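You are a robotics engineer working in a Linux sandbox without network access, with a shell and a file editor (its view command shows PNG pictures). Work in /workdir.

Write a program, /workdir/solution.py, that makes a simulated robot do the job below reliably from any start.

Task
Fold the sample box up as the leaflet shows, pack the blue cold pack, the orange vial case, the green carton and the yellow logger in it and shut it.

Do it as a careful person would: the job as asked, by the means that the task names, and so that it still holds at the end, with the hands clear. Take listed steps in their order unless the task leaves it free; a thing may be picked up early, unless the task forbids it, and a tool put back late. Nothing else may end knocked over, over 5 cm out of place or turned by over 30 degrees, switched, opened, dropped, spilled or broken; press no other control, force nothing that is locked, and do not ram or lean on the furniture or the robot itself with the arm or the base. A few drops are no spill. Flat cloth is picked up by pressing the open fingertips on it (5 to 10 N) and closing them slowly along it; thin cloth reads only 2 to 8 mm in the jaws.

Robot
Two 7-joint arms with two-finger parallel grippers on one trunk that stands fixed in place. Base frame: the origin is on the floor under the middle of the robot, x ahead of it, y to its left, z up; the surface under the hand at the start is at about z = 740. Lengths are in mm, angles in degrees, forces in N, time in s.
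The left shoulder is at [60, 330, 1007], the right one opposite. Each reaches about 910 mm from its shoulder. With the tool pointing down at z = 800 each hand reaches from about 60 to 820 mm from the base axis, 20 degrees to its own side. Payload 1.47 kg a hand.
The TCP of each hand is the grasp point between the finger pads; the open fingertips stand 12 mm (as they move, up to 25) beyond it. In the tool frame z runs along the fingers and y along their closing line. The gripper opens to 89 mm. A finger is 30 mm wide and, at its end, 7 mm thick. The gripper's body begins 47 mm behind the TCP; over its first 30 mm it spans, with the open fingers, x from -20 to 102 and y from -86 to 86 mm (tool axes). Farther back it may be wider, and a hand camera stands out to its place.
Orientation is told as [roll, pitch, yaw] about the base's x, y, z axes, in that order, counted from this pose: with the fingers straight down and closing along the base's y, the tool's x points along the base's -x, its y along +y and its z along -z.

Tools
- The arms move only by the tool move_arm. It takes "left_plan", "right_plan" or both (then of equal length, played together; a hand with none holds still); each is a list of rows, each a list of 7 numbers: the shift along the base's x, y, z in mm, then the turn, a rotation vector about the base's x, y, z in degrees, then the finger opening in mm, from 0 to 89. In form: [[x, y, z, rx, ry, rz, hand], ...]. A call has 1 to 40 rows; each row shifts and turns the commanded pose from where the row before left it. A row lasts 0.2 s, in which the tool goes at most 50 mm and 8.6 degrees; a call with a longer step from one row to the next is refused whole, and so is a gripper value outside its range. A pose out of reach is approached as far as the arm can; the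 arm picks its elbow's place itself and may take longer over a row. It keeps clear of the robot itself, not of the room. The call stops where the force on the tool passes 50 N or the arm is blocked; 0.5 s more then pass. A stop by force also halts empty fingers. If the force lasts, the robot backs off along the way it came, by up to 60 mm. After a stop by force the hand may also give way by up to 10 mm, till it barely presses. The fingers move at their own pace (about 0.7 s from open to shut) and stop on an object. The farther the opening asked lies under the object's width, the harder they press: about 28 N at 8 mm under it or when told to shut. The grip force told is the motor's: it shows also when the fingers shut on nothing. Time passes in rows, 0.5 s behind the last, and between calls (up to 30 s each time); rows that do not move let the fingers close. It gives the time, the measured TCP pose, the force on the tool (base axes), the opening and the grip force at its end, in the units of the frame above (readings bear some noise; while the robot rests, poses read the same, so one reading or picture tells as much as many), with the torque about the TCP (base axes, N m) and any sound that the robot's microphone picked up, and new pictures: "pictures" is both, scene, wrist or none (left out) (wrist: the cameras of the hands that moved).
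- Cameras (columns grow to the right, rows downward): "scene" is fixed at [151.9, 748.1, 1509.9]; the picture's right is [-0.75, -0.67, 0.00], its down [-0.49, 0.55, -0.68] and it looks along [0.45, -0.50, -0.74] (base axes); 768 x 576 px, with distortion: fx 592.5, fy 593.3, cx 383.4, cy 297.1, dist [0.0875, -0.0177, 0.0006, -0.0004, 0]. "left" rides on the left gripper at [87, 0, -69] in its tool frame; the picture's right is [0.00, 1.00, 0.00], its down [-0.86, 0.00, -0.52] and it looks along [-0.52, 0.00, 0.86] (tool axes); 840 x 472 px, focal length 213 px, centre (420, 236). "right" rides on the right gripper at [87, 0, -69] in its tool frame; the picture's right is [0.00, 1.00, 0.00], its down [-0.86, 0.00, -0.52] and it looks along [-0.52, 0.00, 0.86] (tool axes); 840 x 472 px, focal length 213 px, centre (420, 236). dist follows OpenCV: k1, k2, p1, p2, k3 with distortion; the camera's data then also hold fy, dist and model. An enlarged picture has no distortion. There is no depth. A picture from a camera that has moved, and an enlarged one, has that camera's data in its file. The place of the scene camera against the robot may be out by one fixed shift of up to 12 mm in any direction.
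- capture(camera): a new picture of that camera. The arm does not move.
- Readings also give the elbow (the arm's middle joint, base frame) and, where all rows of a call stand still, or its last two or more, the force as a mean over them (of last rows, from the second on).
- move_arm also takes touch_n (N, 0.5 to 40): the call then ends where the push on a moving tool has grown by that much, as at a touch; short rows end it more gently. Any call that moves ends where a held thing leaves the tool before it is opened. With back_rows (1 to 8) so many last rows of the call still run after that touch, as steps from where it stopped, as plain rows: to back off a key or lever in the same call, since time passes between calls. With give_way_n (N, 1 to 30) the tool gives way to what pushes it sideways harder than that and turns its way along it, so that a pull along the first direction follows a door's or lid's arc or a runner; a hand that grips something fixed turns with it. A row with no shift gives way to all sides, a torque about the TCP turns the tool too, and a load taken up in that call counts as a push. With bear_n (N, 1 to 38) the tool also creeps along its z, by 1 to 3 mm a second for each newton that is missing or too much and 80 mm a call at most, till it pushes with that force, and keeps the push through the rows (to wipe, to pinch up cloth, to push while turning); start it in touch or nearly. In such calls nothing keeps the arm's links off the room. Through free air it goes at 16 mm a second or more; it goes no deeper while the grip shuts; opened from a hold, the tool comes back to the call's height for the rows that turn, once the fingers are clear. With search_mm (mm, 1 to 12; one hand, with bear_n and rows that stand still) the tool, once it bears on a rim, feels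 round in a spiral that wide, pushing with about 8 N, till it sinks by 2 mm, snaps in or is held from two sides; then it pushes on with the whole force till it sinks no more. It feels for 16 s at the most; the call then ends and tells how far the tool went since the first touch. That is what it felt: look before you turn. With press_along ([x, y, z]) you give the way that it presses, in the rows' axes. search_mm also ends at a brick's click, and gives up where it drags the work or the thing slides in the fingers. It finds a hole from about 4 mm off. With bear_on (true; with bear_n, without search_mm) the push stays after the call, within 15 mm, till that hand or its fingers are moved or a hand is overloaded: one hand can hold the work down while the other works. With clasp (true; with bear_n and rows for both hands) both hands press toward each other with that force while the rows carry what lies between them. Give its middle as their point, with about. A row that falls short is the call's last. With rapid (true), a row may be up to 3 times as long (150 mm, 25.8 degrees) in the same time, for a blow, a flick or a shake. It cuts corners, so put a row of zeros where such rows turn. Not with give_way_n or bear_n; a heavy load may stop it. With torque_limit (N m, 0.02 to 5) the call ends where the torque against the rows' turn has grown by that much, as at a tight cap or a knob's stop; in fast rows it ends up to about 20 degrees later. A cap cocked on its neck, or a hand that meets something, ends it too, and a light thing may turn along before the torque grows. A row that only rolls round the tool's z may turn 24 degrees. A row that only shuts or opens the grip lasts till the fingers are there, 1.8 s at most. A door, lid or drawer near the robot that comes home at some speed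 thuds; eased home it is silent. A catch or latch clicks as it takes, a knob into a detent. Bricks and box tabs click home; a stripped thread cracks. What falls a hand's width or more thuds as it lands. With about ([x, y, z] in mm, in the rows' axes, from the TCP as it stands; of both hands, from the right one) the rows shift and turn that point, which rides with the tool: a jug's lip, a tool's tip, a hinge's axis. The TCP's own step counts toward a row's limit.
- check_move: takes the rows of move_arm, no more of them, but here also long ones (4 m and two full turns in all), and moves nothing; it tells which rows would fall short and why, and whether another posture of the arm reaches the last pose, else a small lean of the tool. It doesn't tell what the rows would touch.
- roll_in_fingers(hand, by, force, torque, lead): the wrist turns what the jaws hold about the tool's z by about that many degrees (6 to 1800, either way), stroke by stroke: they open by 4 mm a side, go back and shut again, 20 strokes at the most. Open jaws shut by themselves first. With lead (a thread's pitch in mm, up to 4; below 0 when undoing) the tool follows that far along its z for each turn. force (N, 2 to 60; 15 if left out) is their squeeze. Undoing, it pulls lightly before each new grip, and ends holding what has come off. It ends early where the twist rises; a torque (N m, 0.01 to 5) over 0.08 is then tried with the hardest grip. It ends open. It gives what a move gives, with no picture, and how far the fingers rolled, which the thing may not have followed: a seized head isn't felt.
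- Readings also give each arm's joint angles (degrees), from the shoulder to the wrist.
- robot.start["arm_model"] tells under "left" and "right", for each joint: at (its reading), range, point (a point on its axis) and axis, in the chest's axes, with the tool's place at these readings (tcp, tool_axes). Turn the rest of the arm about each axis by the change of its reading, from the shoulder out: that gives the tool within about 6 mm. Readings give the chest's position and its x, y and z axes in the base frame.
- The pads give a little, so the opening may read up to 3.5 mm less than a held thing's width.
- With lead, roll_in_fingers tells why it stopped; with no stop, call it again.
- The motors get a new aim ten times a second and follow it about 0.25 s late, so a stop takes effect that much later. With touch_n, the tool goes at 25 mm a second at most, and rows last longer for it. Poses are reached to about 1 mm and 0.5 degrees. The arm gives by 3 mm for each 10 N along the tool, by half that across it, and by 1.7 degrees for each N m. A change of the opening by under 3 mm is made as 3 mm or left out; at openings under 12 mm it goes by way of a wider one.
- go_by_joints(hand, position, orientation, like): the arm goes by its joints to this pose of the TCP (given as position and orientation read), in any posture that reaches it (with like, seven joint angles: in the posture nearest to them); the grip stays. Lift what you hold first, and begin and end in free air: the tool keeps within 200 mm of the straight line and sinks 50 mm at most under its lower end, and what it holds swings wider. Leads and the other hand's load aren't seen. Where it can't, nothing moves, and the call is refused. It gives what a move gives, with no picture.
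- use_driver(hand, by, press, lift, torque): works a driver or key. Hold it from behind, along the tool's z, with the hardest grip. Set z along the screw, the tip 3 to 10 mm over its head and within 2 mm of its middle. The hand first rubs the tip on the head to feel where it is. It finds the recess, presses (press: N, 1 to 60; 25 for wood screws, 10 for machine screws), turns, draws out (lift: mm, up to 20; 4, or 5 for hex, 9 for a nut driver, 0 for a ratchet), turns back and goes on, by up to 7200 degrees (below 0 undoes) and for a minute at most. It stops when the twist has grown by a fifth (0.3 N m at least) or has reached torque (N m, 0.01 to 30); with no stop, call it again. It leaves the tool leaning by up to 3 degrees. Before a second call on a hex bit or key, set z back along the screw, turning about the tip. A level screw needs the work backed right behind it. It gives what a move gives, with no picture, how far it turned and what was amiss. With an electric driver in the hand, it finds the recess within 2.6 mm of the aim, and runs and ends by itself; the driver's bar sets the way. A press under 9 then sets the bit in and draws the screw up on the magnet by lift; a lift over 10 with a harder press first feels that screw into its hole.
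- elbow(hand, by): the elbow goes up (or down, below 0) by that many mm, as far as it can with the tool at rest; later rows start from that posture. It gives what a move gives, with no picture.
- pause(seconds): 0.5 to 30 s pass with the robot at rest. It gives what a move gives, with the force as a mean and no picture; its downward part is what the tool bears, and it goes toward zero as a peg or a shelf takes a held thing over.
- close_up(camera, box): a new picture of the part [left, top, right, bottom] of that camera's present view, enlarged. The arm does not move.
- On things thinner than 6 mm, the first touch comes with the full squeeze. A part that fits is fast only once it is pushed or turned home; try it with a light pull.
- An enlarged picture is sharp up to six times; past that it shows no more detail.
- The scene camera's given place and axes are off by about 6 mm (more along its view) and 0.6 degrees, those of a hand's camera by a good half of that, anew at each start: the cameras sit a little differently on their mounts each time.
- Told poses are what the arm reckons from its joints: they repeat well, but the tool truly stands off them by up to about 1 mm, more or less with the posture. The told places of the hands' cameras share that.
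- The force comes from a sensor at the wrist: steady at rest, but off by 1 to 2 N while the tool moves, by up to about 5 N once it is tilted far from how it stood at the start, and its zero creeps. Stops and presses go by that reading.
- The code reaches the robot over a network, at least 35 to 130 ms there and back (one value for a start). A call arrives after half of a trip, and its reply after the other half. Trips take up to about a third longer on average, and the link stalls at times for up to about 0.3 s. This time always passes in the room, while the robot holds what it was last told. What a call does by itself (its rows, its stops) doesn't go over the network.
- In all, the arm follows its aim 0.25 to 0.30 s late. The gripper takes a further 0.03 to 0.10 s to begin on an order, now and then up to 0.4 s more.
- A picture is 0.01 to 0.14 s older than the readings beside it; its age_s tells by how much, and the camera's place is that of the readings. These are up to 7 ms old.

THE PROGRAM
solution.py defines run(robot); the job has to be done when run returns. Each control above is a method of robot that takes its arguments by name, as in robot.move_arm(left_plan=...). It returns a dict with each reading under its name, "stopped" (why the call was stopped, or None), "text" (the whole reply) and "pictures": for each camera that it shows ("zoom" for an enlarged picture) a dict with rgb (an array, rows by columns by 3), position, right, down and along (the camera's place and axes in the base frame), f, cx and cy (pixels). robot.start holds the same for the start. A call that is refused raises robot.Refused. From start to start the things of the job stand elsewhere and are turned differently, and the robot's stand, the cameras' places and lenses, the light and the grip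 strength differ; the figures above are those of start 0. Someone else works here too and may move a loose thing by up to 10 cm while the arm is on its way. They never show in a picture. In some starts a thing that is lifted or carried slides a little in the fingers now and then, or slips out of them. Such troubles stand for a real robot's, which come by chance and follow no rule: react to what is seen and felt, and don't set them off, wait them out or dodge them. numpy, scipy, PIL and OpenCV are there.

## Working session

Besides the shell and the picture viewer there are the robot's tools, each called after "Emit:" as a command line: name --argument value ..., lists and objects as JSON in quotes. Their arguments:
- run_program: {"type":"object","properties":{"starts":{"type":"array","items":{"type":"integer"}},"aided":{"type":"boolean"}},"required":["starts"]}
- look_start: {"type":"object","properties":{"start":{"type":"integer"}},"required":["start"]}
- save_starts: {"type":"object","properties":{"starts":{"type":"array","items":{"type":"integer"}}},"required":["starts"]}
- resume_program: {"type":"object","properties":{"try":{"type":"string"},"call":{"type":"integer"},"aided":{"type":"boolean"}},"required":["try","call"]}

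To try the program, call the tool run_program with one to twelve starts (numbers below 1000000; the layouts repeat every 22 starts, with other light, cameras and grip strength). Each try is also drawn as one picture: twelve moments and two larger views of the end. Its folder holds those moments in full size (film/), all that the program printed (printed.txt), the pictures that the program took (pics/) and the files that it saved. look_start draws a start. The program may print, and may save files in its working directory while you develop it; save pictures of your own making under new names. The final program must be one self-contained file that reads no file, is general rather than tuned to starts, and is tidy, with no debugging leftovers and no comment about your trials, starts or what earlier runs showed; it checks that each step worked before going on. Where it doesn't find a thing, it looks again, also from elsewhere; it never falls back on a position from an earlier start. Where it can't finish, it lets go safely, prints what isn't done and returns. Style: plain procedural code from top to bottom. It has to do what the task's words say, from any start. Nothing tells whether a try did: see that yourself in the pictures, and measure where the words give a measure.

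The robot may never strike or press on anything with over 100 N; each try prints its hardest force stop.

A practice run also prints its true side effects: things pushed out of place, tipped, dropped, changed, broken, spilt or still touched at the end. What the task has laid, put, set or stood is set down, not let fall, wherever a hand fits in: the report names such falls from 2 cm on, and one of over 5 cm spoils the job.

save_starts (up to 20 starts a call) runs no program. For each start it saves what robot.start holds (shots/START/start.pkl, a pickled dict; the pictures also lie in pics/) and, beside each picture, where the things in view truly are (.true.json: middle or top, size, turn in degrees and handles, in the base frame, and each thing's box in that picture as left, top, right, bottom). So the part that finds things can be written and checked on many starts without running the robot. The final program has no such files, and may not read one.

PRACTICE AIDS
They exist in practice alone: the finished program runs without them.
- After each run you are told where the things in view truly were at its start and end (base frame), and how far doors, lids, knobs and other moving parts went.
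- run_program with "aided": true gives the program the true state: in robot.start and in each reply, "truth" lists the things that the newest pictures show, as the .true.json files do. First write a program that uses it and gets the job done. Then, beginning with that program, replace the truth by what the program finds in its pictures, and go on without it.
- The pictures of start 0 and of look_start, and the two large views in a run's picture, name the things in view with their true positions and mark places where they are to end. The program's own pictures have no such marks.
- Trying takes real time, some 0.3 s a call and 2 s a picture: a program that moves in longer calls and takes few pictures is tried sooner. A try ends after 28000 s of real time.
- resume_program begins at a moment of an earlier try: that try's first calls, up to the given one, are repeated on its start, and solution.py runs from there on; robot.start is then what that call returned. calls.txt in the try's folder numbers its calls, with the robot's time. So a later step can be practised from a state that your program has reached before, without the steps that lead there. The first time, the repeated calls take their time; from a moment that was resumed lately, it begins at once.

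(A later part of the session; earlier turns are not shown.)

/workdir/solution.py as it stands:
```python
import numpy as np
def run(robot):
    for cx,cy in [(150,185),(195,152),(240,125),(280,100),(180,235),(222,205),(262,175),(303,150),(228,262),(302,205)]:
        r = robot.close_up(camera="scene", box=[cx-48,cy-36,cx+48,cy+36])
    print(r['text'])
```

View /workdir/tmp/all.png

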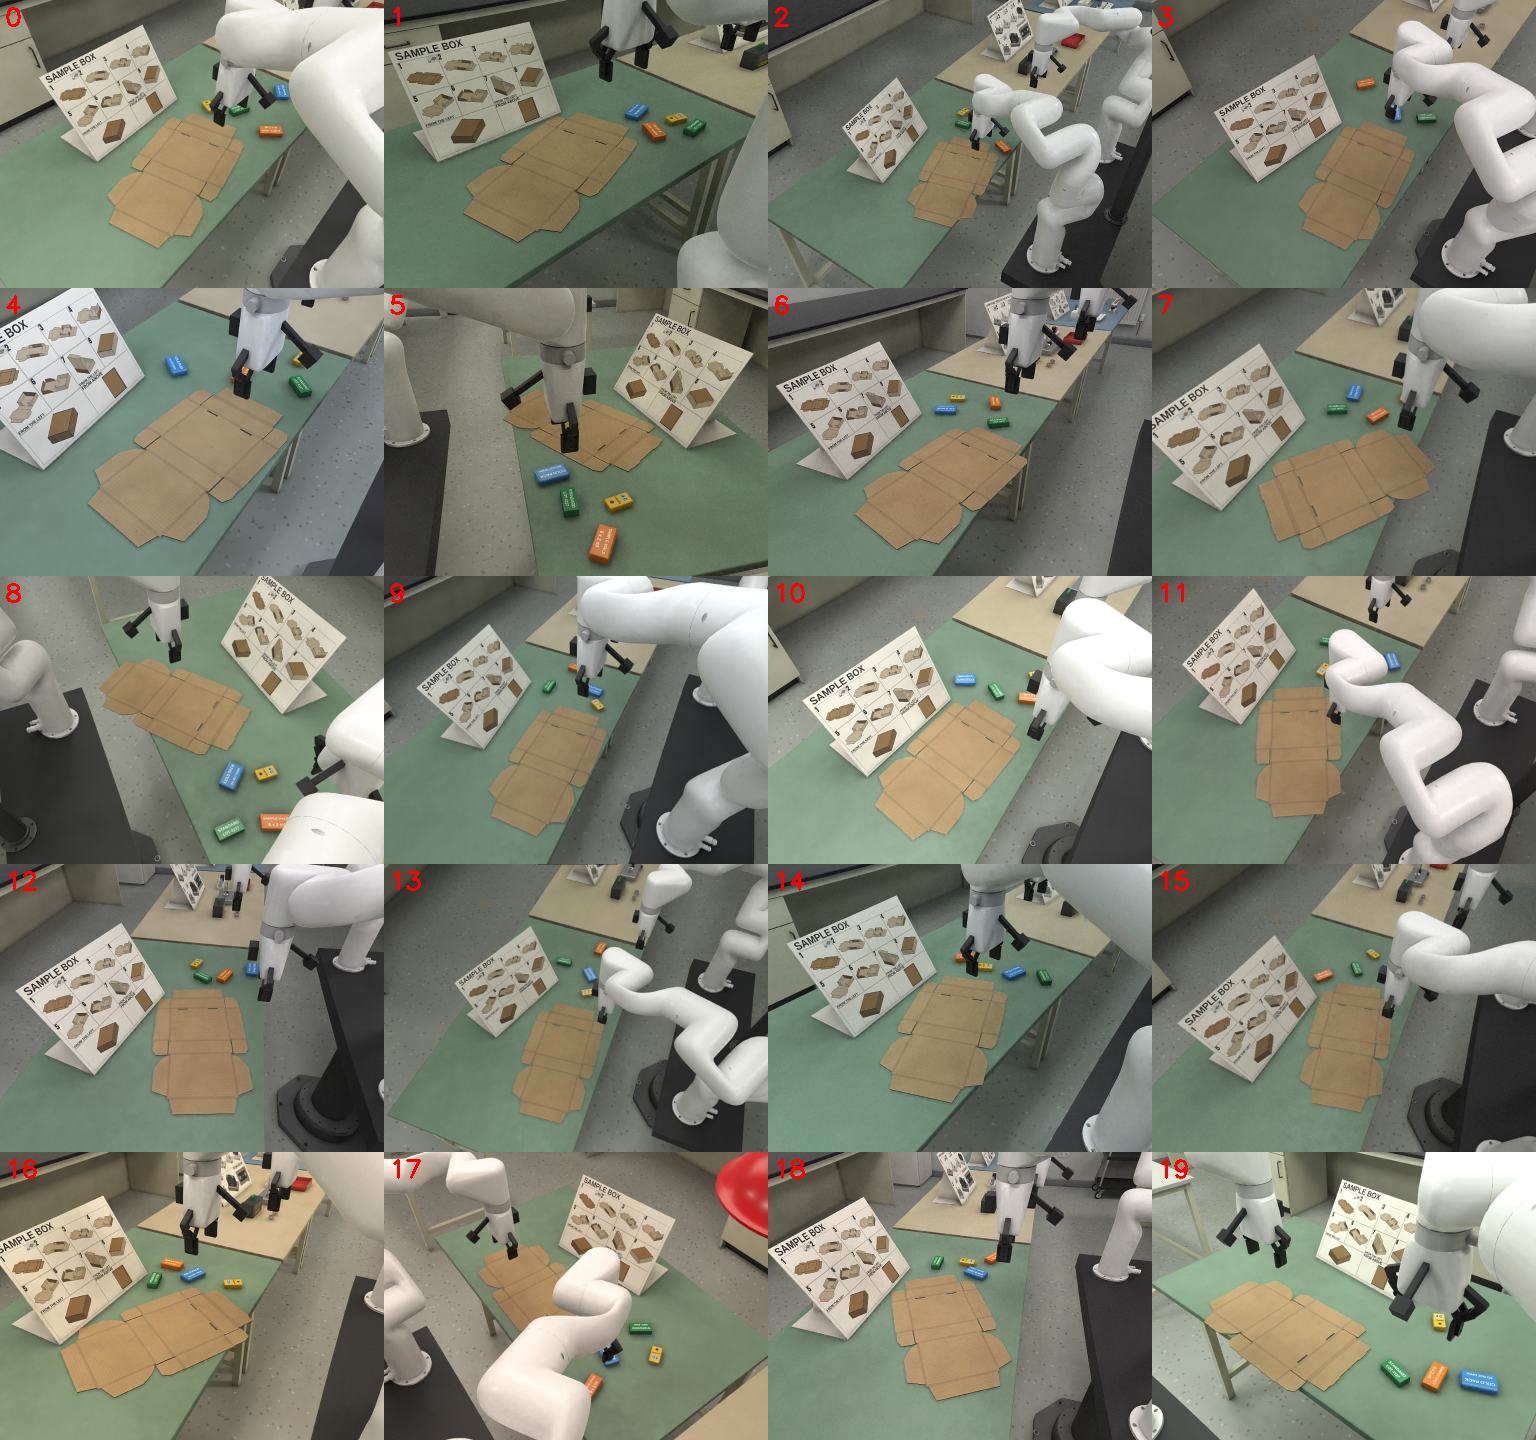

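```bash
cd /workdir; python3 -c "
import numpy as np,json,collections
acc=collections.defaultdict(list)
for i in list(range(20)):
    T={}
    for c in ['scene','left','right']:
        for t in json.load(open(f'shots/{i}/pics/000_{c}.true.json'))['things']: T[t['name']]=t
    b=T['sample box'];a=np.radians(b['yaw']);c=np.array(b['centre'])
    # refine yaw
    l=np.array(T['sample box lid']['centre'])-np.array(T['sample box inner wall']['centre']) if 'sample box lid' in T and 'sample box inner wall' in T else None
    if l is not None: a=np.arctan2(l[1],l[0])-np.pi/2
    R=np.array([[np.cos(a),np.sin(a),0],[-np.sin(a),np.cos(a),0],[0,0,1]])
    for n,t in T.items():
        if not n.startswith('sample box '): 
            acc['other '+n].append([0,0,0]); continue
        for k in ['centre','pivot','top']:
            if k in t: acc[n+' '+k].append(R@(np.array(t[k])-c))
        if 'handles' in t: acc[n+' handle'].append(R@(np.array(t['handles'][0])-c))
for k,v in acc.items(): print(k,len(v),np.mean(v,0).round(1))
"; cat runs/003_start0/calls.txt | head; cat runs/002_start0/printed.txt | head -c 2500
```

```text
other sample box 20 [0. 0. 0.]
other blue cold pack 20 [0. 0. 0.]
sample box inside top 20 [0.  1.8 2. ]
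other orange vial case 20 [0. 0. 0.]
other green carton 20 [0. 0. 0.]
other yellow logger 20 [0. 0. 0.]
sample box left side centre 20 [-128.    -0.3    0. ]
sample box left side pivot 20 [-101.4   -0.2    0. ]
sample box left back ear centre 20 [-128.2  107.2    0. ]
sample box left back ear pivot 20 [-128.8   77.9    0. ]
sample box left back ear handle 20 [-117.7  129.9    0. ]
sample box left front ear centre 19 [-127.6 -107.8    0. ]
sample box left front ear pivot 19 [-128.4  -78.4    0. ]
sample box left front ear handle 19 [-117.  -130.5    0. ]
sample box back wall centre 20 [-1.000e-01  1.083e+02  0.000e+00]
sample box back wall pivot 20 [-0.  81.6  0. ]
sample box front wall centre 19 [   0.2 -108.2    0. ]
sample box front wall pivot 19 [  0.2 -81.7   0. ]
sample box left lid wing centre 18 [-117.6  214.5    0. ]
sample box left lid wing pivot 18 [-97.3 211.2   0. ]
sample box left lid wing handle 18 [-134.2  227.     0. ]
sample box wall top centre 16 [   0.4 -138.2    0. ]
sample box wall top pivot 16 [   0.4 -134.7    0. ]
sample box inner wall centre 10 [   0.2 -167.6    0. ]
sample box inner wall pivot 10 [   0.5 -141.4    0. ]
sample box inner wall handle 10 [   0.4 -186.1    0. ]
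sample box lid centre 16 [-1.000e-01  2.112e+02  0.000e+00]
sample box lid pivot 16 [ -0.  134.6   0. ]
sample box right side centre 14 [128.3   0.4   0. ]
sample box right side pivot 14 [101.5   0.3   0. ]
sample box lid flap centre 6 [1.000e-01 3.098e+02 0.000e+00]
sample box lid flap pivot 6 [1.000e-01 2.879e+02 0.000e+00]
sample box lid flap handle 6 [-1.000e-01  3.246e+02  0.000e+00]
sample box right back ear centre 12 [127.9 108.    0. ]
sample box right back ear pivot 12 [128.7  78.5   0. ]
sample box right back ear handle 12 [123.6 130.4   0. ]
sample box right front ear centre 6 [ 128.4 -107.1    0. ]
sample box right front ear pivot 6 [128.9 -77.9   0. ]
sample box right front ear handle 6 [ 124. -130.    0.]
sample box right lid wing centre 4 [117.2 214.7   0. ]
sample box right lid wing pivot 4 [ 96.7 211.4   0. ]
sample box right lid wing handle 4 [134.  227.4   0. ]
1 0.1 s close_up
2 0.2 s close_up
3 0.3 s close_up
4 0.5 s close_up
5 0.6 s close_up
6 0.7 s close_up
7 0.8 s close_up
8 0.9 s close_up
9 1.1 s close_up
10 1.2 s close_up
{'stopped': None, 'text': 't: 0.0\nleft_position: [470.6, 236.9, 999.5]\nleft_orientation: [0.0, 0.0, 0.0]\nleft_ft_force: [0.0, 0.0, 0.0]\nleft_torque: [0.0, 0.0, 0.0]\nleft_grip_width: 88.8\nleft_finger_force: 0.1\nleft_joint angles: [79.5, -22.2, -58.8, 122.0, -20.0, 71.0, -150.5]\nleft_elbow: [89.0, 421.8, 1288.0]\nright_position: [441.5, -136.9, 1054.7]\nright_orientation: [0.1, 0.1, -0.1]\nright_ft_force: [0.0, 0.0, 0.0]\nright_torque: [0.0, 0.0, 0.0]\nright_grip_width: 88.8\nright_finger_force: 0.0\nright_joint angles: [56.0, -11.3, -26.4, 113.2, -5.0, 77.0, -148.8]\nright_elbow: [73.0, -351.9, 1303.8]\nchest position: [-0.0, 0.1, 1007.0]\nchest axes: [[1.0, 0.0, 0.0], [0.0, 1.0, 0.0], [0.0, 0.0, 1.0]]', 't': 0.0, 'left_position':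 [470.6, 236.9, 999.5], 'left_orientation': [0.0, 0.0, 0.0], 'left_ft_force': [0.0, 0.0, 0.0], 'left_torque': [0.0, 0.0, 0.0], 'left_grip_width': 88.8, 'left_finger_force': 0.1, 'left_joint angles': [79.5, -22.2, -58.8, 122.0, -20.0, 71.0, -150.5], 'left_elbow': [89.0, 421.8, 1288.0], 'right_position': [441.5, -136.9, 1054.7], 'right_orientation': [0.1, 0.1, -0.1], 'right_ft_force': [0.0, 0.0, 0.0], 'right_torque': [0.0, 0.0, 0.0], 'right_grip_width': 88.8, 'right_finger_force': 0.0, 'right_joint angles': [56.0, -11.3, -26.4, 113.2, -5.0, 77.0, -148.8], 'right_elbow': [73.0, -351.9, 1303.8], 'chest position': [-0.0, 0.1, 1007.0], 'chest axes': [[1.0, 0.0, 0.0], [0.0, 1.0, 0.0], [0.0, 0.0, 1.0]], 'truth': [{'name': 'sample box', 'centre': [603.0, 249.0, 741.0], 'size': [203.0, 163.0, 3.0], 'yaw': 14.0, 'tilt': 0, 'foot_top_z': [740.0, 743.0]}, {'name': 'blue cold pack', 'centre': [544.0, -255.0, 750.0], 'size': [85.0, 50.0, 20.0], 'yaw': 129.0, 'tilt': 0, 'foot_top_z': [740.0, 760.0]}, {'name': 'sample box inside', 'top': [603.0, 251.0, 743.0], 'size': [176.0, 126.0], 'yaw': 14.0}, {'name': 'orange vial case', 'centre': [453.0, -21.0, 751.0], 'size': [80.0, 40.0, 22.0], 'yaw': 39.0, 'tilt': 0, 'foot_top_z': [740.0, 762.0]}, {'name': 'green carton', 'centre': [608.0, -47.0, 751.0], 'size': [75.0, 35.0, 22.0], 'yaw': -112.0, 'tilt': 0, 'foot_top_z': [740.0, 762.0]}, {'name': 'yellow logger', 'centre': [711.0, 16.0, 749.0], 'size': [34.0, 62.0, 18.0], 'yaw': 68.0, 'tilt': 0, 'foot_top_z': [740.0, 758.0]}, {'name': 'sample box left side', 'centre': [479.0, 218.0, 741.0], 'moves': 'turns', 'axis': [-0.24, 0.97, 0.0], 'pivot': [505.0, 224.0, 741.0], 'now': 0.0, 'shut_open': [90.0, 0.0]}, {'name': 'sample box left back ear', 'centr
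```

View /workdir/runs/003_start0/film.png

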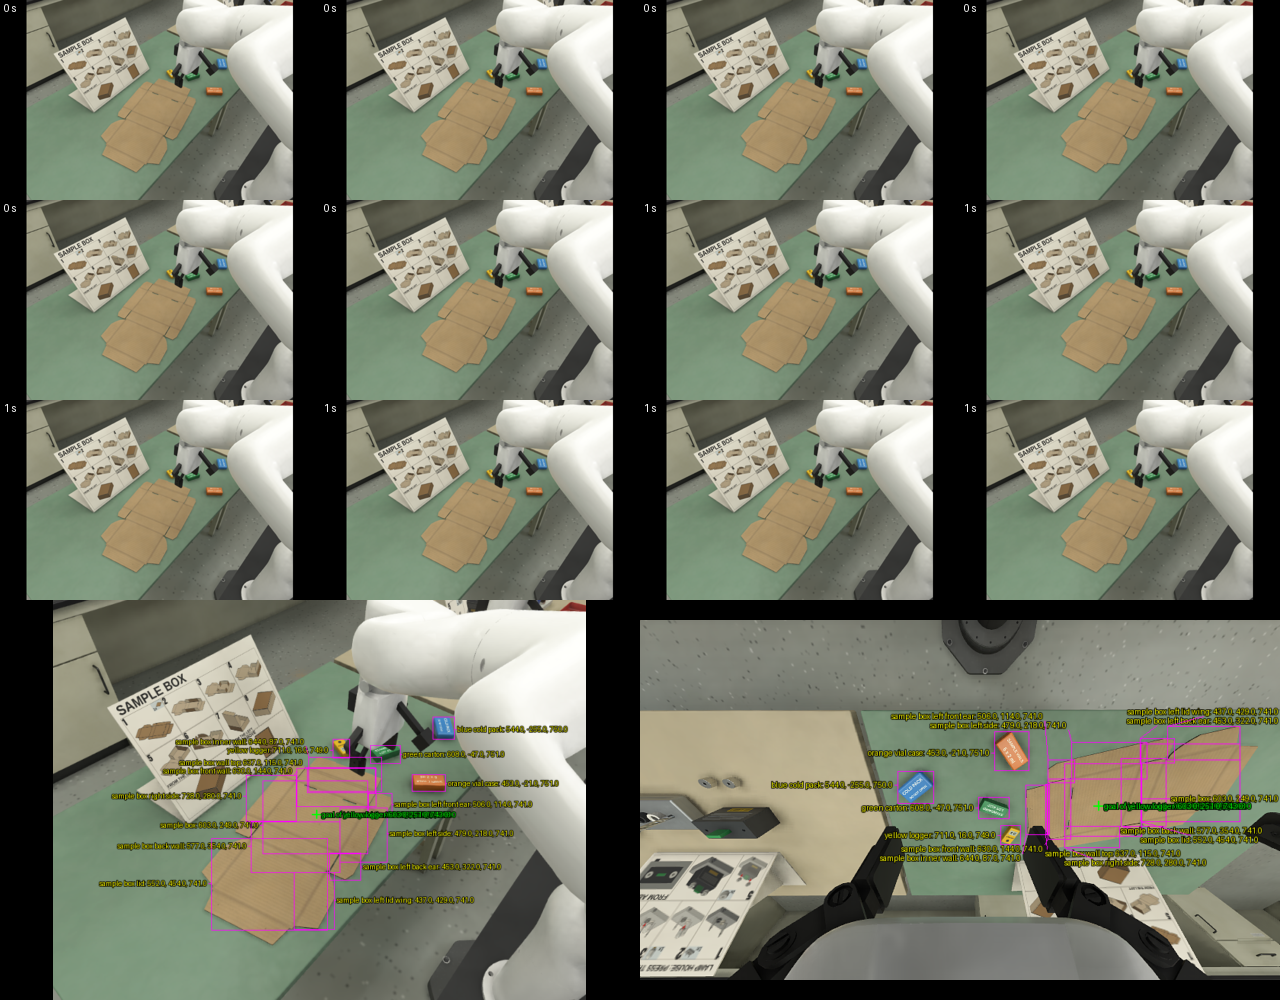

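```bash
mkdir -p /workdir/dev; cd /workdir; cat > dev/lib0.py <<'EOF'
import numpy as np, cv2, time, os
from scipy.spatial.transform import Rotation as Rot
np.set_printoptions(precision=1, suppress=True, linewidth=200)
R0=np.diag([-1.,1,-1])
S={}
def ori2R(o): return Rot.from_euler('xyz',o,degrees=True).as_matrix()@R0
def R2ori(R): return Rot.from_matrix(R@R0).as_euler('xyz',degrees=True)
def rv(v): return Rot.from_rotvec(np.array(v,float),degrees=True).as_matrix()
def upd(r):
    for k,v in r.items():
        if k!='pictures': S[k]=v
    return r
def init(robot):
    global RB
    RB=robot; upd(robot.start)
    S['grip']={h:round(min(89,S[h+'_grip_width']+0.2)) if S[h+'_grip_width']>3 else 0 for h in('left','right')}
def pose(h): return np.array(S[h+'_position']),ori2R(S[h+'_orientation'])
def rows_to(p0,Ra,p1,Rb,g,step=45,ang=8):
    d=np.array(p1)-p0; w=Rot.from_matrix(Rb@Ra.T).as_rotvec(degrees=True)
    n=max(1,int(np.ceil(max(np.linalg.norm(d)/step,np.linalg.norm(w)/ang))))
    return [[*(d/n),*(w/n),g]]*n
def path(h,way,g=None,step=45,ang=8,**kw):
    if g is not None: S['grip'][h]=g
    p,R=pose(h); rows=[]
    for q,Q in way:
        Q=R if Q is None else Q
        rows+=rows_to(p,R,q,Q,S['grip'][h],step,ang); p,R=np.array(q,float),Q
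    rows=[[float(x) for x in r] for r in rows]
    for i in range(0,len(rows),40):
        r=upd(RB.move_arm(**{h+'_plan':rows[i:i+40]},**kw))
        if r['stopped']: break
    return r
def go(h,p,R=None,**kw): return path(h,[(p,R)],**kw)
def show(tag,h):
    print(tag,h,'t',S['t'],'p',S[h+'_position'],'o',S[h+'_orientation'],'F',S[h+'_ft_force'],'g',S[h+'_grip_width'],'J',S[h+'_joint angles'],'stop',S['stopped'])
EOF
cat > dev/e.py <<'EOF'
def run(robot):
    init(robot); t0=time.time()
    print(os.getcwd(), os.listdir('.'))
    r=go('left',[600,250,1000],ori2R([0,0,14])); print(r['text']); print(time.time()-t0)
    robot.close_up(camera='left',box=[280,60,560,220])
    # camera looking straight down
    Rd=ori2R([0,31,14])
    for c in ([600,250],[552,454],[637,115]):
        r=go('left',np.array([c[0],c[1],1000.])-Rd@np.array([87,0,-69.]),Rd); show('look','left')
        robot.capture(camera='left')
        robot.close_up(camera='left',box=[300,100,540,235])
    print(time.time()-t0)
    # look at the right gripper from the side
    go('left',[450,200,1000],ori2R([0,0,0]))
    go('right',[500,-100,950],ori2R([0,0,-90])); show('r','right')
    go('left',[500,120,950],ori2R([0,0,90])); show('l','left')
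    go('left',[500,120,950],ori2R([0,0,0])); show('l','left')
    r=go('left',[500,150,900],rv([-80,0,0])@ori2R([0,0,0])); show('l','left')
    for yaw in (-90,-180):
      for g in (89,45,0):
        go('right',[500,-100,930],ori2R([0,0,yaw]),g=g); go('right',[500,-100,930],g=g); show('r','right')
        r=robot.capture(camera='left')
    print(time.time()-t0)
EOF
cat dev/lib0.py dev/e.py > solution.py
```

```text
(no output)
```

Emit:
run_program --starts '[0]'

```text
start 0: the program ran to its end; ended at 42 s after 34 calls; force stops 0; side effects: none; picture: runs/005_start0/film.png
truly, at the start (base frame, mm): sample box middle [603.0, 249.0, 741.0], turned 14.0 degrees; blue cold pack middle [544.0, -255.0, 750.0], turned 129.0 degrees; sample box inside top [603.0, 251.0, 743.0], turned 14.0 degrees; orange vial case middle [453.0, -21.0, 751.0], turned 39.0 degrees; green carton middle [608.0, -47.0, 751.0], turned -112.0 degrees; yellow logger middle [711.0, 16.0, 749.0], turned 68.0 degrees; sample box left side middle [479.0, 218.0, 741.0], turned to 0.0 degrees (shut 90.0, open 0.0); sample box left back ear middle [453.0, 322.0, 741.0], turned to 0.0 degrees (shut 90.0, open 0.0); sample box left front ear middle [506.0, 114.0, 741.0], turned to -0.0 degrees (shut 90.0, open 0.0); sample box back wall middle [577.0, 354.0, 741.0], turned to -0.0 degrees (shut 90.0, open 0.0); sample box front wall middle [630.0, 144.0, 741.0], turned to -0.0 degrees (shut 90.0, open 0.0); sample box left lid wing middle [437.0, 429.0, 741.0], turned to 0.0 degrees (shut 90.0, open 0.0); sample box wall top middle [637.0, 115.0, 741.0], turned to -0.0 degrees (shut 90.0, open 0.0); sample box inner wall middle [644.0, 87.0, 741.0], turned to -0.0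 degrees (shut 90.0, open 0.0); sample box lid middle [552.0, 454.0, 741.0], turned to 0.0 degrees (shut 90.0, open 0.0); sample box right side middle [728.0, 280.0, 741.0], turned to 0.0 degrees (shut 90.0, open 0.0)
truly, at the end (base frame, mm): sample box middle [603.0, 249.0, 741.0], turned 14.0 degrees; blue cold pack middle [544.0, -255.0, 750.0], turned 129.0 degrees; sample box inside top [603.0, 251.0, 743.0], turned 14.0 degrees; orange vial case middle [453.0, -21.0, 751.0], turned 39.0 degrees; green carton middle [608.0, -47.0, 751.0], turned -112.0 degrees; yellow logger middle [711.0, 16.0, 749.0], turned 68.0 degrees; sample box left front ear middle [506.0, 114.0, 741.0], turned to -0.0 degrees (shut 90.0, open 0.0); sample box left side middle [479.0, 218.0, 741.0], turned to 0.0 degrees (shut 90.0, open 0.0); sample box front wall middle [630.0, 144.0, 741.0], turned to -0.0 degrees (shut 90.0, open 0.0); sample box wall top middle [637.0, 115.0, 741.0], turned to -0.0 degrees (shut 90.0, open 0.0); sample box inner wall middle [644.0, 87.0, 741.0], turned to -0.0 degrees (shut 90.0, open 0.0); sample box left back ear middle [453.0, 322.0, 741.0], turned to 0.0 degrees (shut 90.0, open 0.0); sample box back wall middle [577.0, 354.0, 741.0], turned to -0.0 degrees (shut 90.0, open 0.0); sample box right front ear middle [754.0, 176.0, 741.0], turned to -0.0 degrees (shut 90.0, open 0.0); sample box right side middle [728.0, 280.0, 741.0], turned to 0.0 degrees (shut 90.0, open 0.0); sample box left lid wing middle [437.0, 429.0, 741.0], turned to 0.0 degrees (shut 90.0, open 0.0)
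truly, parts that move: sample box left side turns from 90 (shut) to 0 (open) degrees: 0 at the start, 0 to 0 on the way, 0 at the end; sample box left back ear turns from 90 (shut) to 0 (open) degrees: 0 at the start, 0 to 0 on the way, 0 at the end; sample box left front ear turns from 90 (shut) to 0 (open) degrees: -0 at the start, -0 to -0 on the way, -0 at the end; sample box back wall turns from 90 (shut) to 0 (open) degrees: -0 at the start, -0 to -0 on the way, -0 at the end; sample box front wall turns from 90 (shut) to 0 (open) degrees: -0 at the start, -0 to -0 on the way, -0 at the end; sample box left lid wing turns from 90 (shut) to 0 (open) degrees: 0 at the start, 0 to 0 on the way, 0 at the end; sample box wall top turns from 90 (shut) to 0 (open) degrees: -0 at the start, -0 to -0 on the way, -0 at the end; sample box inner wall turns from 90 (shut) to 0 (open) degrees: -0 at the start, -0 to -0 on the way, -0 at the end
8.8
left_finger_force: 0.1
left_joint angles: [60.1, 24.9, -63.4, 93.7, 22.7, 75.6, -172.8]
left_elbow: [173.0, 228.0, 1263.0]
right_position: [441.5, -136.9, 1054.7]
right_orientation: [0.1, 0.1, -0.1]
right_ft_force: [-0.1, 0.1, -0.1]
right_torque: [0.0, -0.02, 0.0]
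right_grip_width: 88.8
right_finger_force: 0.1
right_joint angles: [56.0, -11.3, -26.3, 113.2, -5.0, 77.0, -148.8]
right_elbow: [73.0, -351.9, 1303.8]
left joints allow a turn about the tool's z of: [0.0, -360.0]
chest position: [-0.0, 0.1, 1007.0]
chest axes: [[1.0, 0.0, 0.0], [0.0, 1.0, 0.0], [0.0, 0.0, 1.0]]
0.9945099353790283
look left t 4.4 p [635.5, 260.3, 896.0] o [-0.4, 31.1, 13.7] F [-0.2, -0.5, 0.1] g 88.8 J [5.7, 67.3, -14.7, 24.0, 22.0, 119.5, -164.2] stop None
look left t 7.2 p [593.0, 462.3, 895.3] o [-0.1, 30.9, 14.1] F [-0.3, 0.1, 0.2] g 88.8 J [-20.8, 51.2, 13.8, 53.3, -8.5, 107.4, -175.3] stop None
look left t 9.2 p [636.5, 277.8, 895.6] o [0.2, 30.9, 14.1] F [0.0, 0.1, 0.0] g 88.8 J [-2.3, 67.3, 16.9, 24.5, -5.0, 118.4, -158.7] stop None
7.679354429244995
r right t 15.4 p [500.8, -99.6, 950.3] o [-0.2, 0.1, -90.0] F [0.0, -0.3, 0.2] g 88.8 J [50.4, 6.7, -23.8, 112.3, 3.3, 61.7, -64.8] stop None
l left t 19.2 p [500.3, 120.6, 950.4] o [0.0, -0.1, 90.1] F [0.2, -0.2, -0.1] g 88.8 J [-3.6, 5.0, 29.9, 114.6, -3.0, 61.2, -62.3] stop None
l left t 22.3 p [500.1, 120.9, 949.6] o [0.0, -0.1, 0.0] F [-0.1, -0.1, -0.2] g 88.8 J [-6.6, 5.0, 32.9, 114.9, -3.2, 60.8, -152.2] stop None
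l left t 26.3 p [500.3, 148.8, 900.5] o [-79.9, -0.2, -0.2] F [-1.0, -0.8, -0.4] g 88.8 J [-83.2, 104.3, 81.4, 131.2, -34.6, 43.4, -164.6] stop None
r right t 28.0 p [500.6, -99.6, 930.1] o [-0.1, 0.1, -89.8] F [-0.3, -0.2, 0.2] g 88.8 J [50.0, 7.9, -23.4, 114.4, 3.9, 58.4, -65.5] stop None
r right t 30.3 p [501.0, -100.2, 930.8] o [0.2, -0.2, -90.4] F [0.1, 0.0, -0.2] g 44.8 J [50.1, 7.8, -23.4, 114.4, 3.3, 58.4, -64.5] stop None
r right t 32.6 p [499.5, -100.2, 929.7] o [-0.1, 0.2, -89.9] F [0.1, 0.0, 0.0] g 0.0 J [49.9, 7.7, -23.3, 114.7, 3.8, 58.3, -65.3] stop None
r right t 36.6 p [499.5, -100.4, 930.7] o [-0.2, -0.3, -180.0] F [-0.3, -0.2, 0.0] g 88.8 J [58.1, 8.3, -32.1, 114.4, 5.5, 58.8, 23.5] stop None
r right t 39.0 p [500.1, -99.4, 930.0] o [0.4, 0.2, 179.9] F [0.0, 0.1, 0.0] g 44.5 J [58.4, 8.5, -32.0, 114.4, 4.7, 58.5, 24.3] stop None
r right t 41.4 p [500.2, -100.2, 929.8] o [-0.2, -0.4, 180.0] F [-0.2, -0.1, 0.3] g 0.0 J [58.0, 8.6, -31.9, 114.3, 5.7, 58.7, 23.3] stop None
28.22555375099182
```

```bash
cd /workdir; cat runs/004*/printed.txt; ls runs/004*/pics
```

```text
cat: 'runs/004*/printed.txt': No such file or directory
ls: cannot access 'runs/004*/pics': No such file or directory
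```

```bash
cd /workdir; head -c 600 runs/005*/printed.txt; ls runs/005*/pics | grep png | tr '\n' ' '; python3 -c "
import cv2,numpy as np,glob
fs=sorted(glob.glob('runs/005*/pics/*_left.png'))
ims=[cv2.imread(f) for f in fs]
cv2.imwrite('tmp/a.png',np.vstack([np.hstack([m[:330,220:620] for m in ims[4:7]]),np.hstack([m[:330,220:620] for m in ims[7:10]])]))
cv2.imwrite('tmp/b.png',np.vstack(ims[1:3]))
"
```

```text
/workdir/runs/005_start0 ['.link', 'solution.py', 'printed.txt', 'pics']
t: 2.1
left_position: [599.1, 250.6, 1000.6]
left_orientation: [0.2, -0.1, 14.1]
left_ft_force: [0.1, -0.1, 0.1]
left_torque: [0.01, 0.01, -0.01]
left_grip_width: 88.8
left_finger_force: 0.1
left_joint angles: [60.1, 24.9, -63.4, 93.7, 22.7, 75.6, -172.8]
left_elbow: [173.0, 228.0, 1263.0]
right_position: [441.5, -136.9, 1054.7]
right_orientation: [0.1, 0.1, -0.1]
right_ft_force: [-0.1, 0.1, -0.1]
right_torque: [0.0, -0.02, 0.0]
right_grip_width: 88.8
right_finger_force: 0.1
right_joint angles: [56.0, -11.3, -26.3, 113.2,000_left.png 000_right.png 000_scene.png 002_zoom.png 004_left.png 005_zoom.png 008_left.png 009_zoom.png 011_left.png 012_zoom.png 023_left.png 026_left.png 030_left.png 033_left.png 037_left.png 040_left.png 
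```

View /workdir/tmp/a.png

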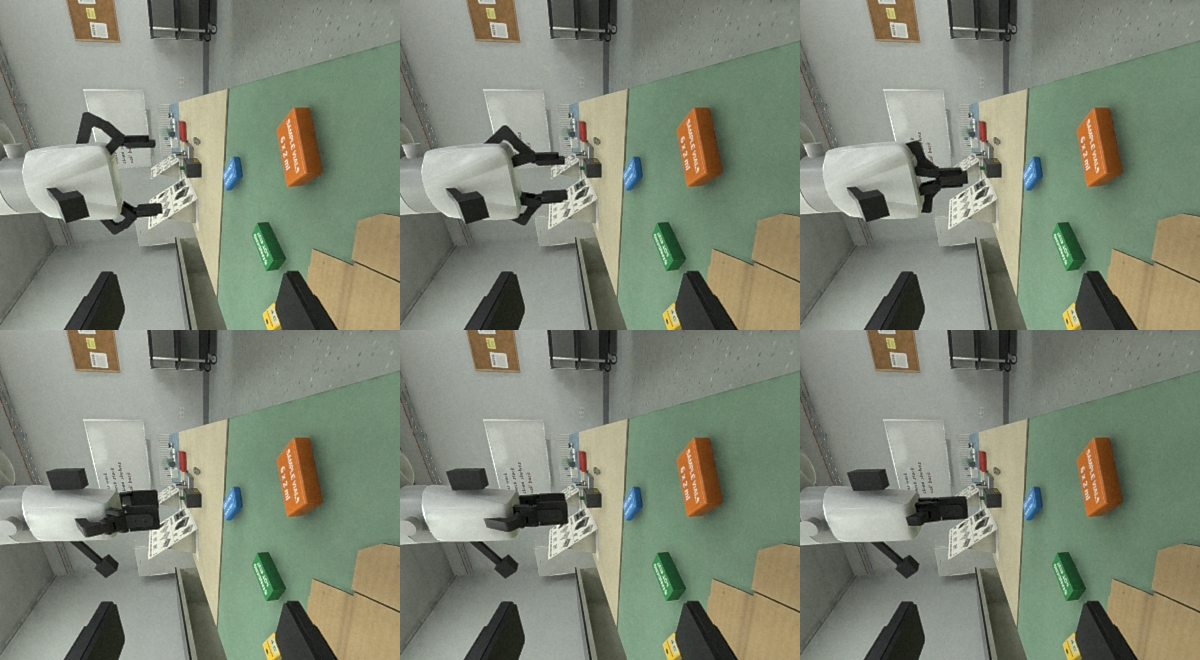

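View /workdir/tmp/b.png

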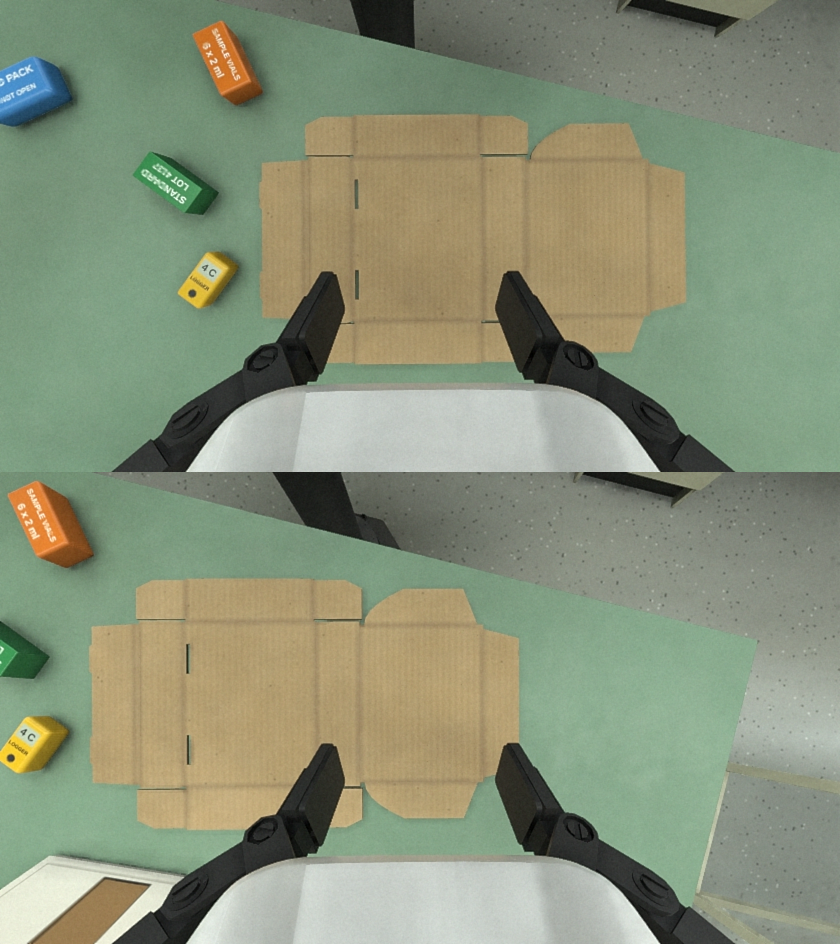

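```bash
cd /workdir; cat > dev/rect.py <<'EOF'
import numpy as np,cv2,json
def load(f):
    c=json.load(open(f.replace('.png','.json'))); c['bgr']=cv2.imread(f); return c
def proj(c,P):
    d=P-np.array(c['position']); x=d@np.array(c['right']);y=d@np.array(c['down']);z=d@np.array(c['along'])
    x=x/z;y=y/z
    if 'dist' in c:
        k1,k2,p1,p2,k3=c['dist'];r=x*x+y*y;g=1+k1*r+k2*r*r+k3*r**3
        x,y=x*g+2*p1*x*y+p2*(r+2*x*x),y*g+p1*(r+2*y*y)+2*p2*x*y
    return np.stack([c['cx']+c['f']*x,c['cy']+c.get('fy',c['f'])*y],-1)
def rect(c,o,a,b,ar,br,s,grid=10):
    A,B=np.meshgrid(np.arange(ar[0],ar[1],1/s),np.arange(br[0],br[1],1/s))
    uv=proj(c,np.array(o)+A[...,None]*np.array(a)+B[...,None]*np.array(b)).astype(np.float32)
    im=cv2.remap(c['bgr'],uv[...,0],uv[...,1],cv2.INTER_CUBIC)
    ov=im.copy()
    for x in range(int(np.ceil(ar[0]/grid))*grid,ar[1],grid):
        cv2.line(ov,(int((x-ar[0])*s),0),(int((x-ar[0])*s),9999),(0,0,255) if x%50==0 else (255,255,0),1)
    for y in range(int(np.ceil(br[0]/grid))*grid,br[1],grid):
        cv2.line(ov,(0,int((y-br[0])*s)),(9999,int((y-br[0])*s)),(0,0,255) if y%50==0 else (255,255,0),1)
    im=cv2.addWeighted(im,.75,ov,.25,0)
    for x in range(int(np.ceil(ar[0]/50))*50,ar[1],50): cv2.putText(im,str(x),(int((x-ar[0])*s),12),0,.45,(0,0,255),1)
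    for y in range(int(np.ceil(br[0]/50))*50,br[1],50): cv2.putText(im,str(y),(0,int((y-br[0])*s)),0,.45,(0,0,255),1)
    return im
EOF
python3 -c "
import sys; sys.path.insert(0,'dev')
from rect import *
a=np.radians(14.2);u=[np.cos(a),np.sin(a),0];v=[-np.sin(a),np.cos(a),0]
i1=rect(load('runs/005_start0/pics/005_zoom.png'),[603,249,743],v,u,(-150,150),(-170,-10),4.5)
i2=rect(load('runs/005_start0/pics/009_zoom.png'),[603,249,743],v,u,(60,360),(-170,-10),4.5)
i3=rect(load('runs/005_start0/pics/004_left.png'),[603,249,743],v,u,(-250,50),(-120,-40),4.5)
cv2.imwrite('tmp/a.png',np.vstack([i1[:600],i2[:500],i3]))
"
cat > dev/e.py <<'EOF'
def run(robot):
    init(robot)
    go('right',[500,-100,950],ori2R([0,0,-90]))
    go('left',[500,120,950],ori2R([0,0,0]))
    Rl=rv([-90,0,0])@rv([0,0,0])@ori2R([0,31,0])
    go('left',np.array([500,280,990.])-Rl@np.array([87,0,-69.]),Rl); show('l','left')
    out=[]
    for yaw in (-90,-180):
      for g in (89,45,0):
        go('right',[560,-100,930],ori2R([0,0,yaw]),g=g); go('right',[560,-100,930],g=g)
        if g==45 and yaw==-180: continue
        r=robot.close_up(camera='left',box=[330,140,500,268]); out.append((S['right_position'],S['right_orientation'],g))
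    import json; json.dump(out,open('poses.json','w'))
EOF
sed -i 's/\[560,-100,930\]/[450,-100,930]/g' dev/e.py
cat dev/lib0.py dev/e.py > solution.py
```

```text
(no output)
```

View /workdir/tmp/a.png

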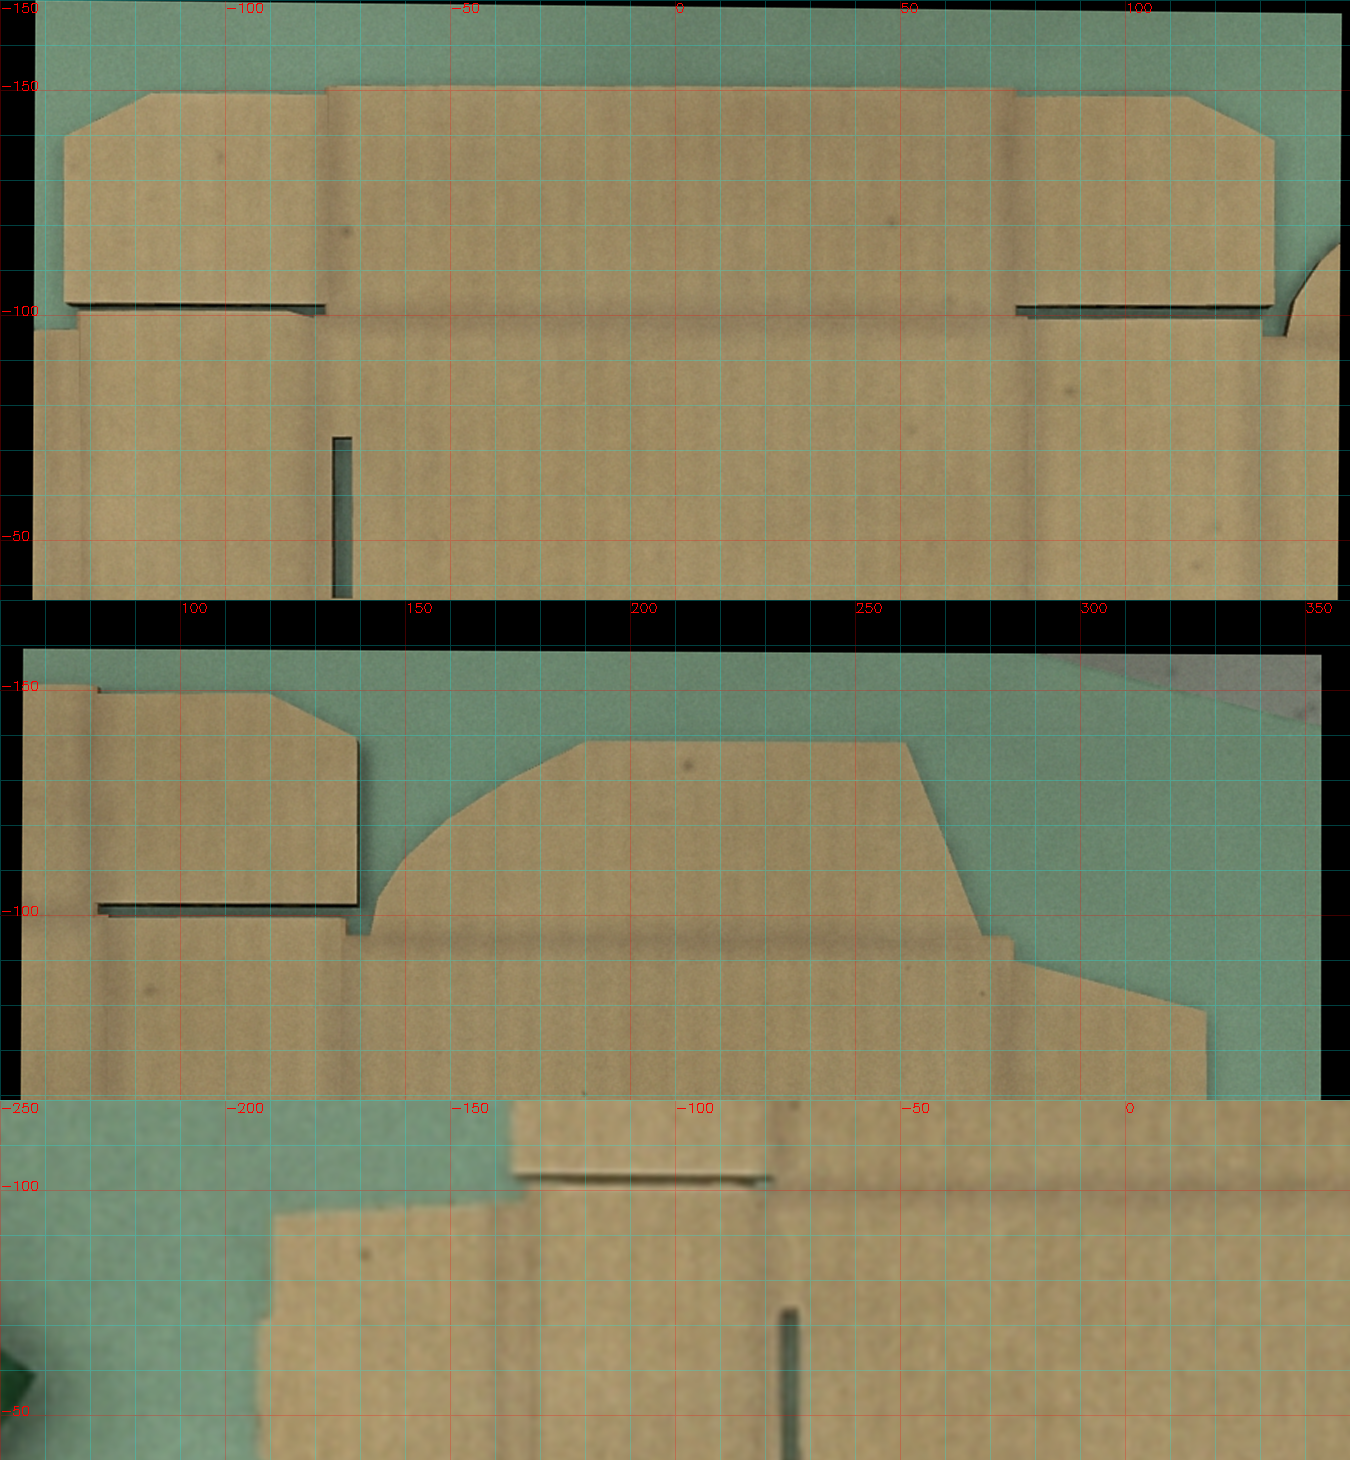

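Emit:
run_program --starts '[0]' --aided true

```text
start 0: the program ran to its end; ended at 24 s after 20 calls; force stops 0; side effects: none; picture: runs/006_start0/film.png
truly, at the start (base frame, mm): sample box middle [603.0, 249.0, 741.0], turned 14.0 degrees; blue cold pack middle [544.0, -255.0, 750.0], turned 129.0 degrees; sample box inside top [603.0, 251.0, 743.0], turned 14.0 degrees; orange vial case middle [453.0, -21.0, 751.0], turned 39.0 degrees; green carton middle [608.0, -47.0, 751.0], turned -112.0 degrees; yellow logger middle [711.0, 16.0, 749.0], turned 68.0 degrees; sample box left side middle [479.0, 218.0, 741.0], turned to 0.0 degrees (shut 90.0, open 0.0); sample box left back ear middle [453.0, 322.0, 741.0], turned to 0.0 degrees (shut 90.0, open 0.0); sample box left front ear middle [506.0, 114.0, 741.0], turned to -0.0 degrees (shut 90.0, open 0.0); sample box back wall middle [577.0, 354.0, 741.0], turned to -0.0 degrees (shut 90.0, open 0.0); sample box front wall middle [630.0, 144.0, 741.0], turned to -0.0 degrees (shut 90.0, open 0.0); sample box left lid wing middle [437.0, 429.0, 741.0], turned to 0.0 degrees (shut 90.0, open 0.0); sample box wall top middle [637.0, 115.0, 741.0], turned to -0.0 degrees (shut 90.0, open 0.0); sample box inner wall middle [644.0, 87.0, 741.0], turned to -0.0 degrees (shut 90.0, open 0.0); sample box lid middle [552.0, 454.0, 741.0], turned to 0.0 degrees (shut 90.0, open 0.0); sample box right side middle [728.0, 280.0, 741.0], turned to 0.0 degrees (shut 90.0, open 0.0)
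truly, at the end (base frame, mm): sample box middle [603.0, 249.0, 741.0], turned 14.0 degrees; blue cold pack middle [544.0, -255.0, 750.0], turned 129.0 degrees; sample box inside top [603.0, 251.0, 743.0], turned 14.0 degrees; orange vial case middle [453.0, -21.0, 751.0], turned 39.0 degrees; green carton middle [608.0, -47.0, 751.0], turned -112.0 degrees; yellow logger middle [711.0, 16.0, 749.0], turned 68.0 degrees; sample box left front ear middle [506.0, 114.0, 741.0], turned to -0.0 degrees (shut 90.0, open 0.0); sample box left side middle [479.0, 218.0, 741.0], turned to 0.0 degrees (shut 90.0, open 0.0); sample box front wall middle [630.0, 144.0, 741.0], turned to -0.0 degrees (shut 90.0, open 0.0); sample box wall top middle [637.0, 115.0, 741.0], turned to -0.0 degrees (shut 90.0, open 0.0); sample box inner wall middle [644.0, 87.0, 741.0], turned to -0.0 degrees (shut 90.0, open 0.0); sample box left back ear middle [453.0, 322.0, 741.0], turned to 0.0 degrees (shut 90.0, open 0.0); sample box back wall middle [577.0, 354.0, 741.0], turned to -0.0 degrees (shut 90.0, open 0.0); sample box right front ear middle [754.0, 176.0, 741.0], turned to -0.0 degrees (shut 90.0, open 0.0); sample box right side middle [728.0, 280.0, 741.0], turned to 0.0 degrees (shut 90.0, open 0.0); sample box right back ear middle [701.0, 385.0, 741.0], turned to 0.0 degrees (shut 90.0, open 0.0)
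truly, parts that move: sample box left side turns from 90 (shut) to 0 (open) degrees: 0 at the start, 0 to 0 on the way, 0 at the end; sample box left back ear turns from 90 (shut) to 0 (open) degrees: 0 at the start, 0 to 0 on the way, 0 at the end; sample box left front ear turns from 90 (shut) to 0 (open) degrees: -0 at the start, -0 to -0 on the way, -0 at the end; sample box back wall turns from 90 (shut) to 0 (open) degrees: -0 at the start, -0 to -0 on the way, -0 at the end; sample box front wall turns from 90 (shut) to 0 (open) degrees: -0 at the start, -0 to -0 on the way, -0 at the end; sample box left lid wing turns from 90 (shut) to 0 (open) degrees: 0 at the start, 0 to 0 on the way, 0 at the end; sample box wall top turns from 90 (shut) to 0 (open) degrees: -0 at the start, -0 to -0 on the way, -0 at the end; sample box inner wall turns from 90 (shut) to 0 (open) degrees: -0 at the start, -0 to -0 on the way, -0 at the end
l left t 9.2 p [539.9, 175.3, 989.8] o [-89.8, -0.1, -30.8] F [-1.0, -0.4, -0.8] g 88.8 J [-55.1, 98.7, 95.3, 87.1, -9.2, 89.6, -175.3] stop None
```

```bash
cd /workdir; python3 -c "
import sys; sys.path.insert(0,'dev')
from rect import *
from lib0 import *
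import glob
P=json.load(open('runs/006_start0/poses.json'))
fs=sorted(glob.glob('runs/006_start0/pics/*zoom.png'))
ims=[]
for f,(p,o,g) in zip(fs,P):
    R=ori2R(o); c=load(f)
    a=R[:,1] if abs(o[2]+90)<10 else R[:,0]
    ims.append(rect(c,p,a,R[:,2],(-100,110),(-170,40),2.4))
ims.append(ims[0]*0)
cv2.imwrite('tmp/a.png',np.vstack([np.hstack(ims[:3]),np.hstack(ims[3:])]))
"
```

```text
(no output)
```

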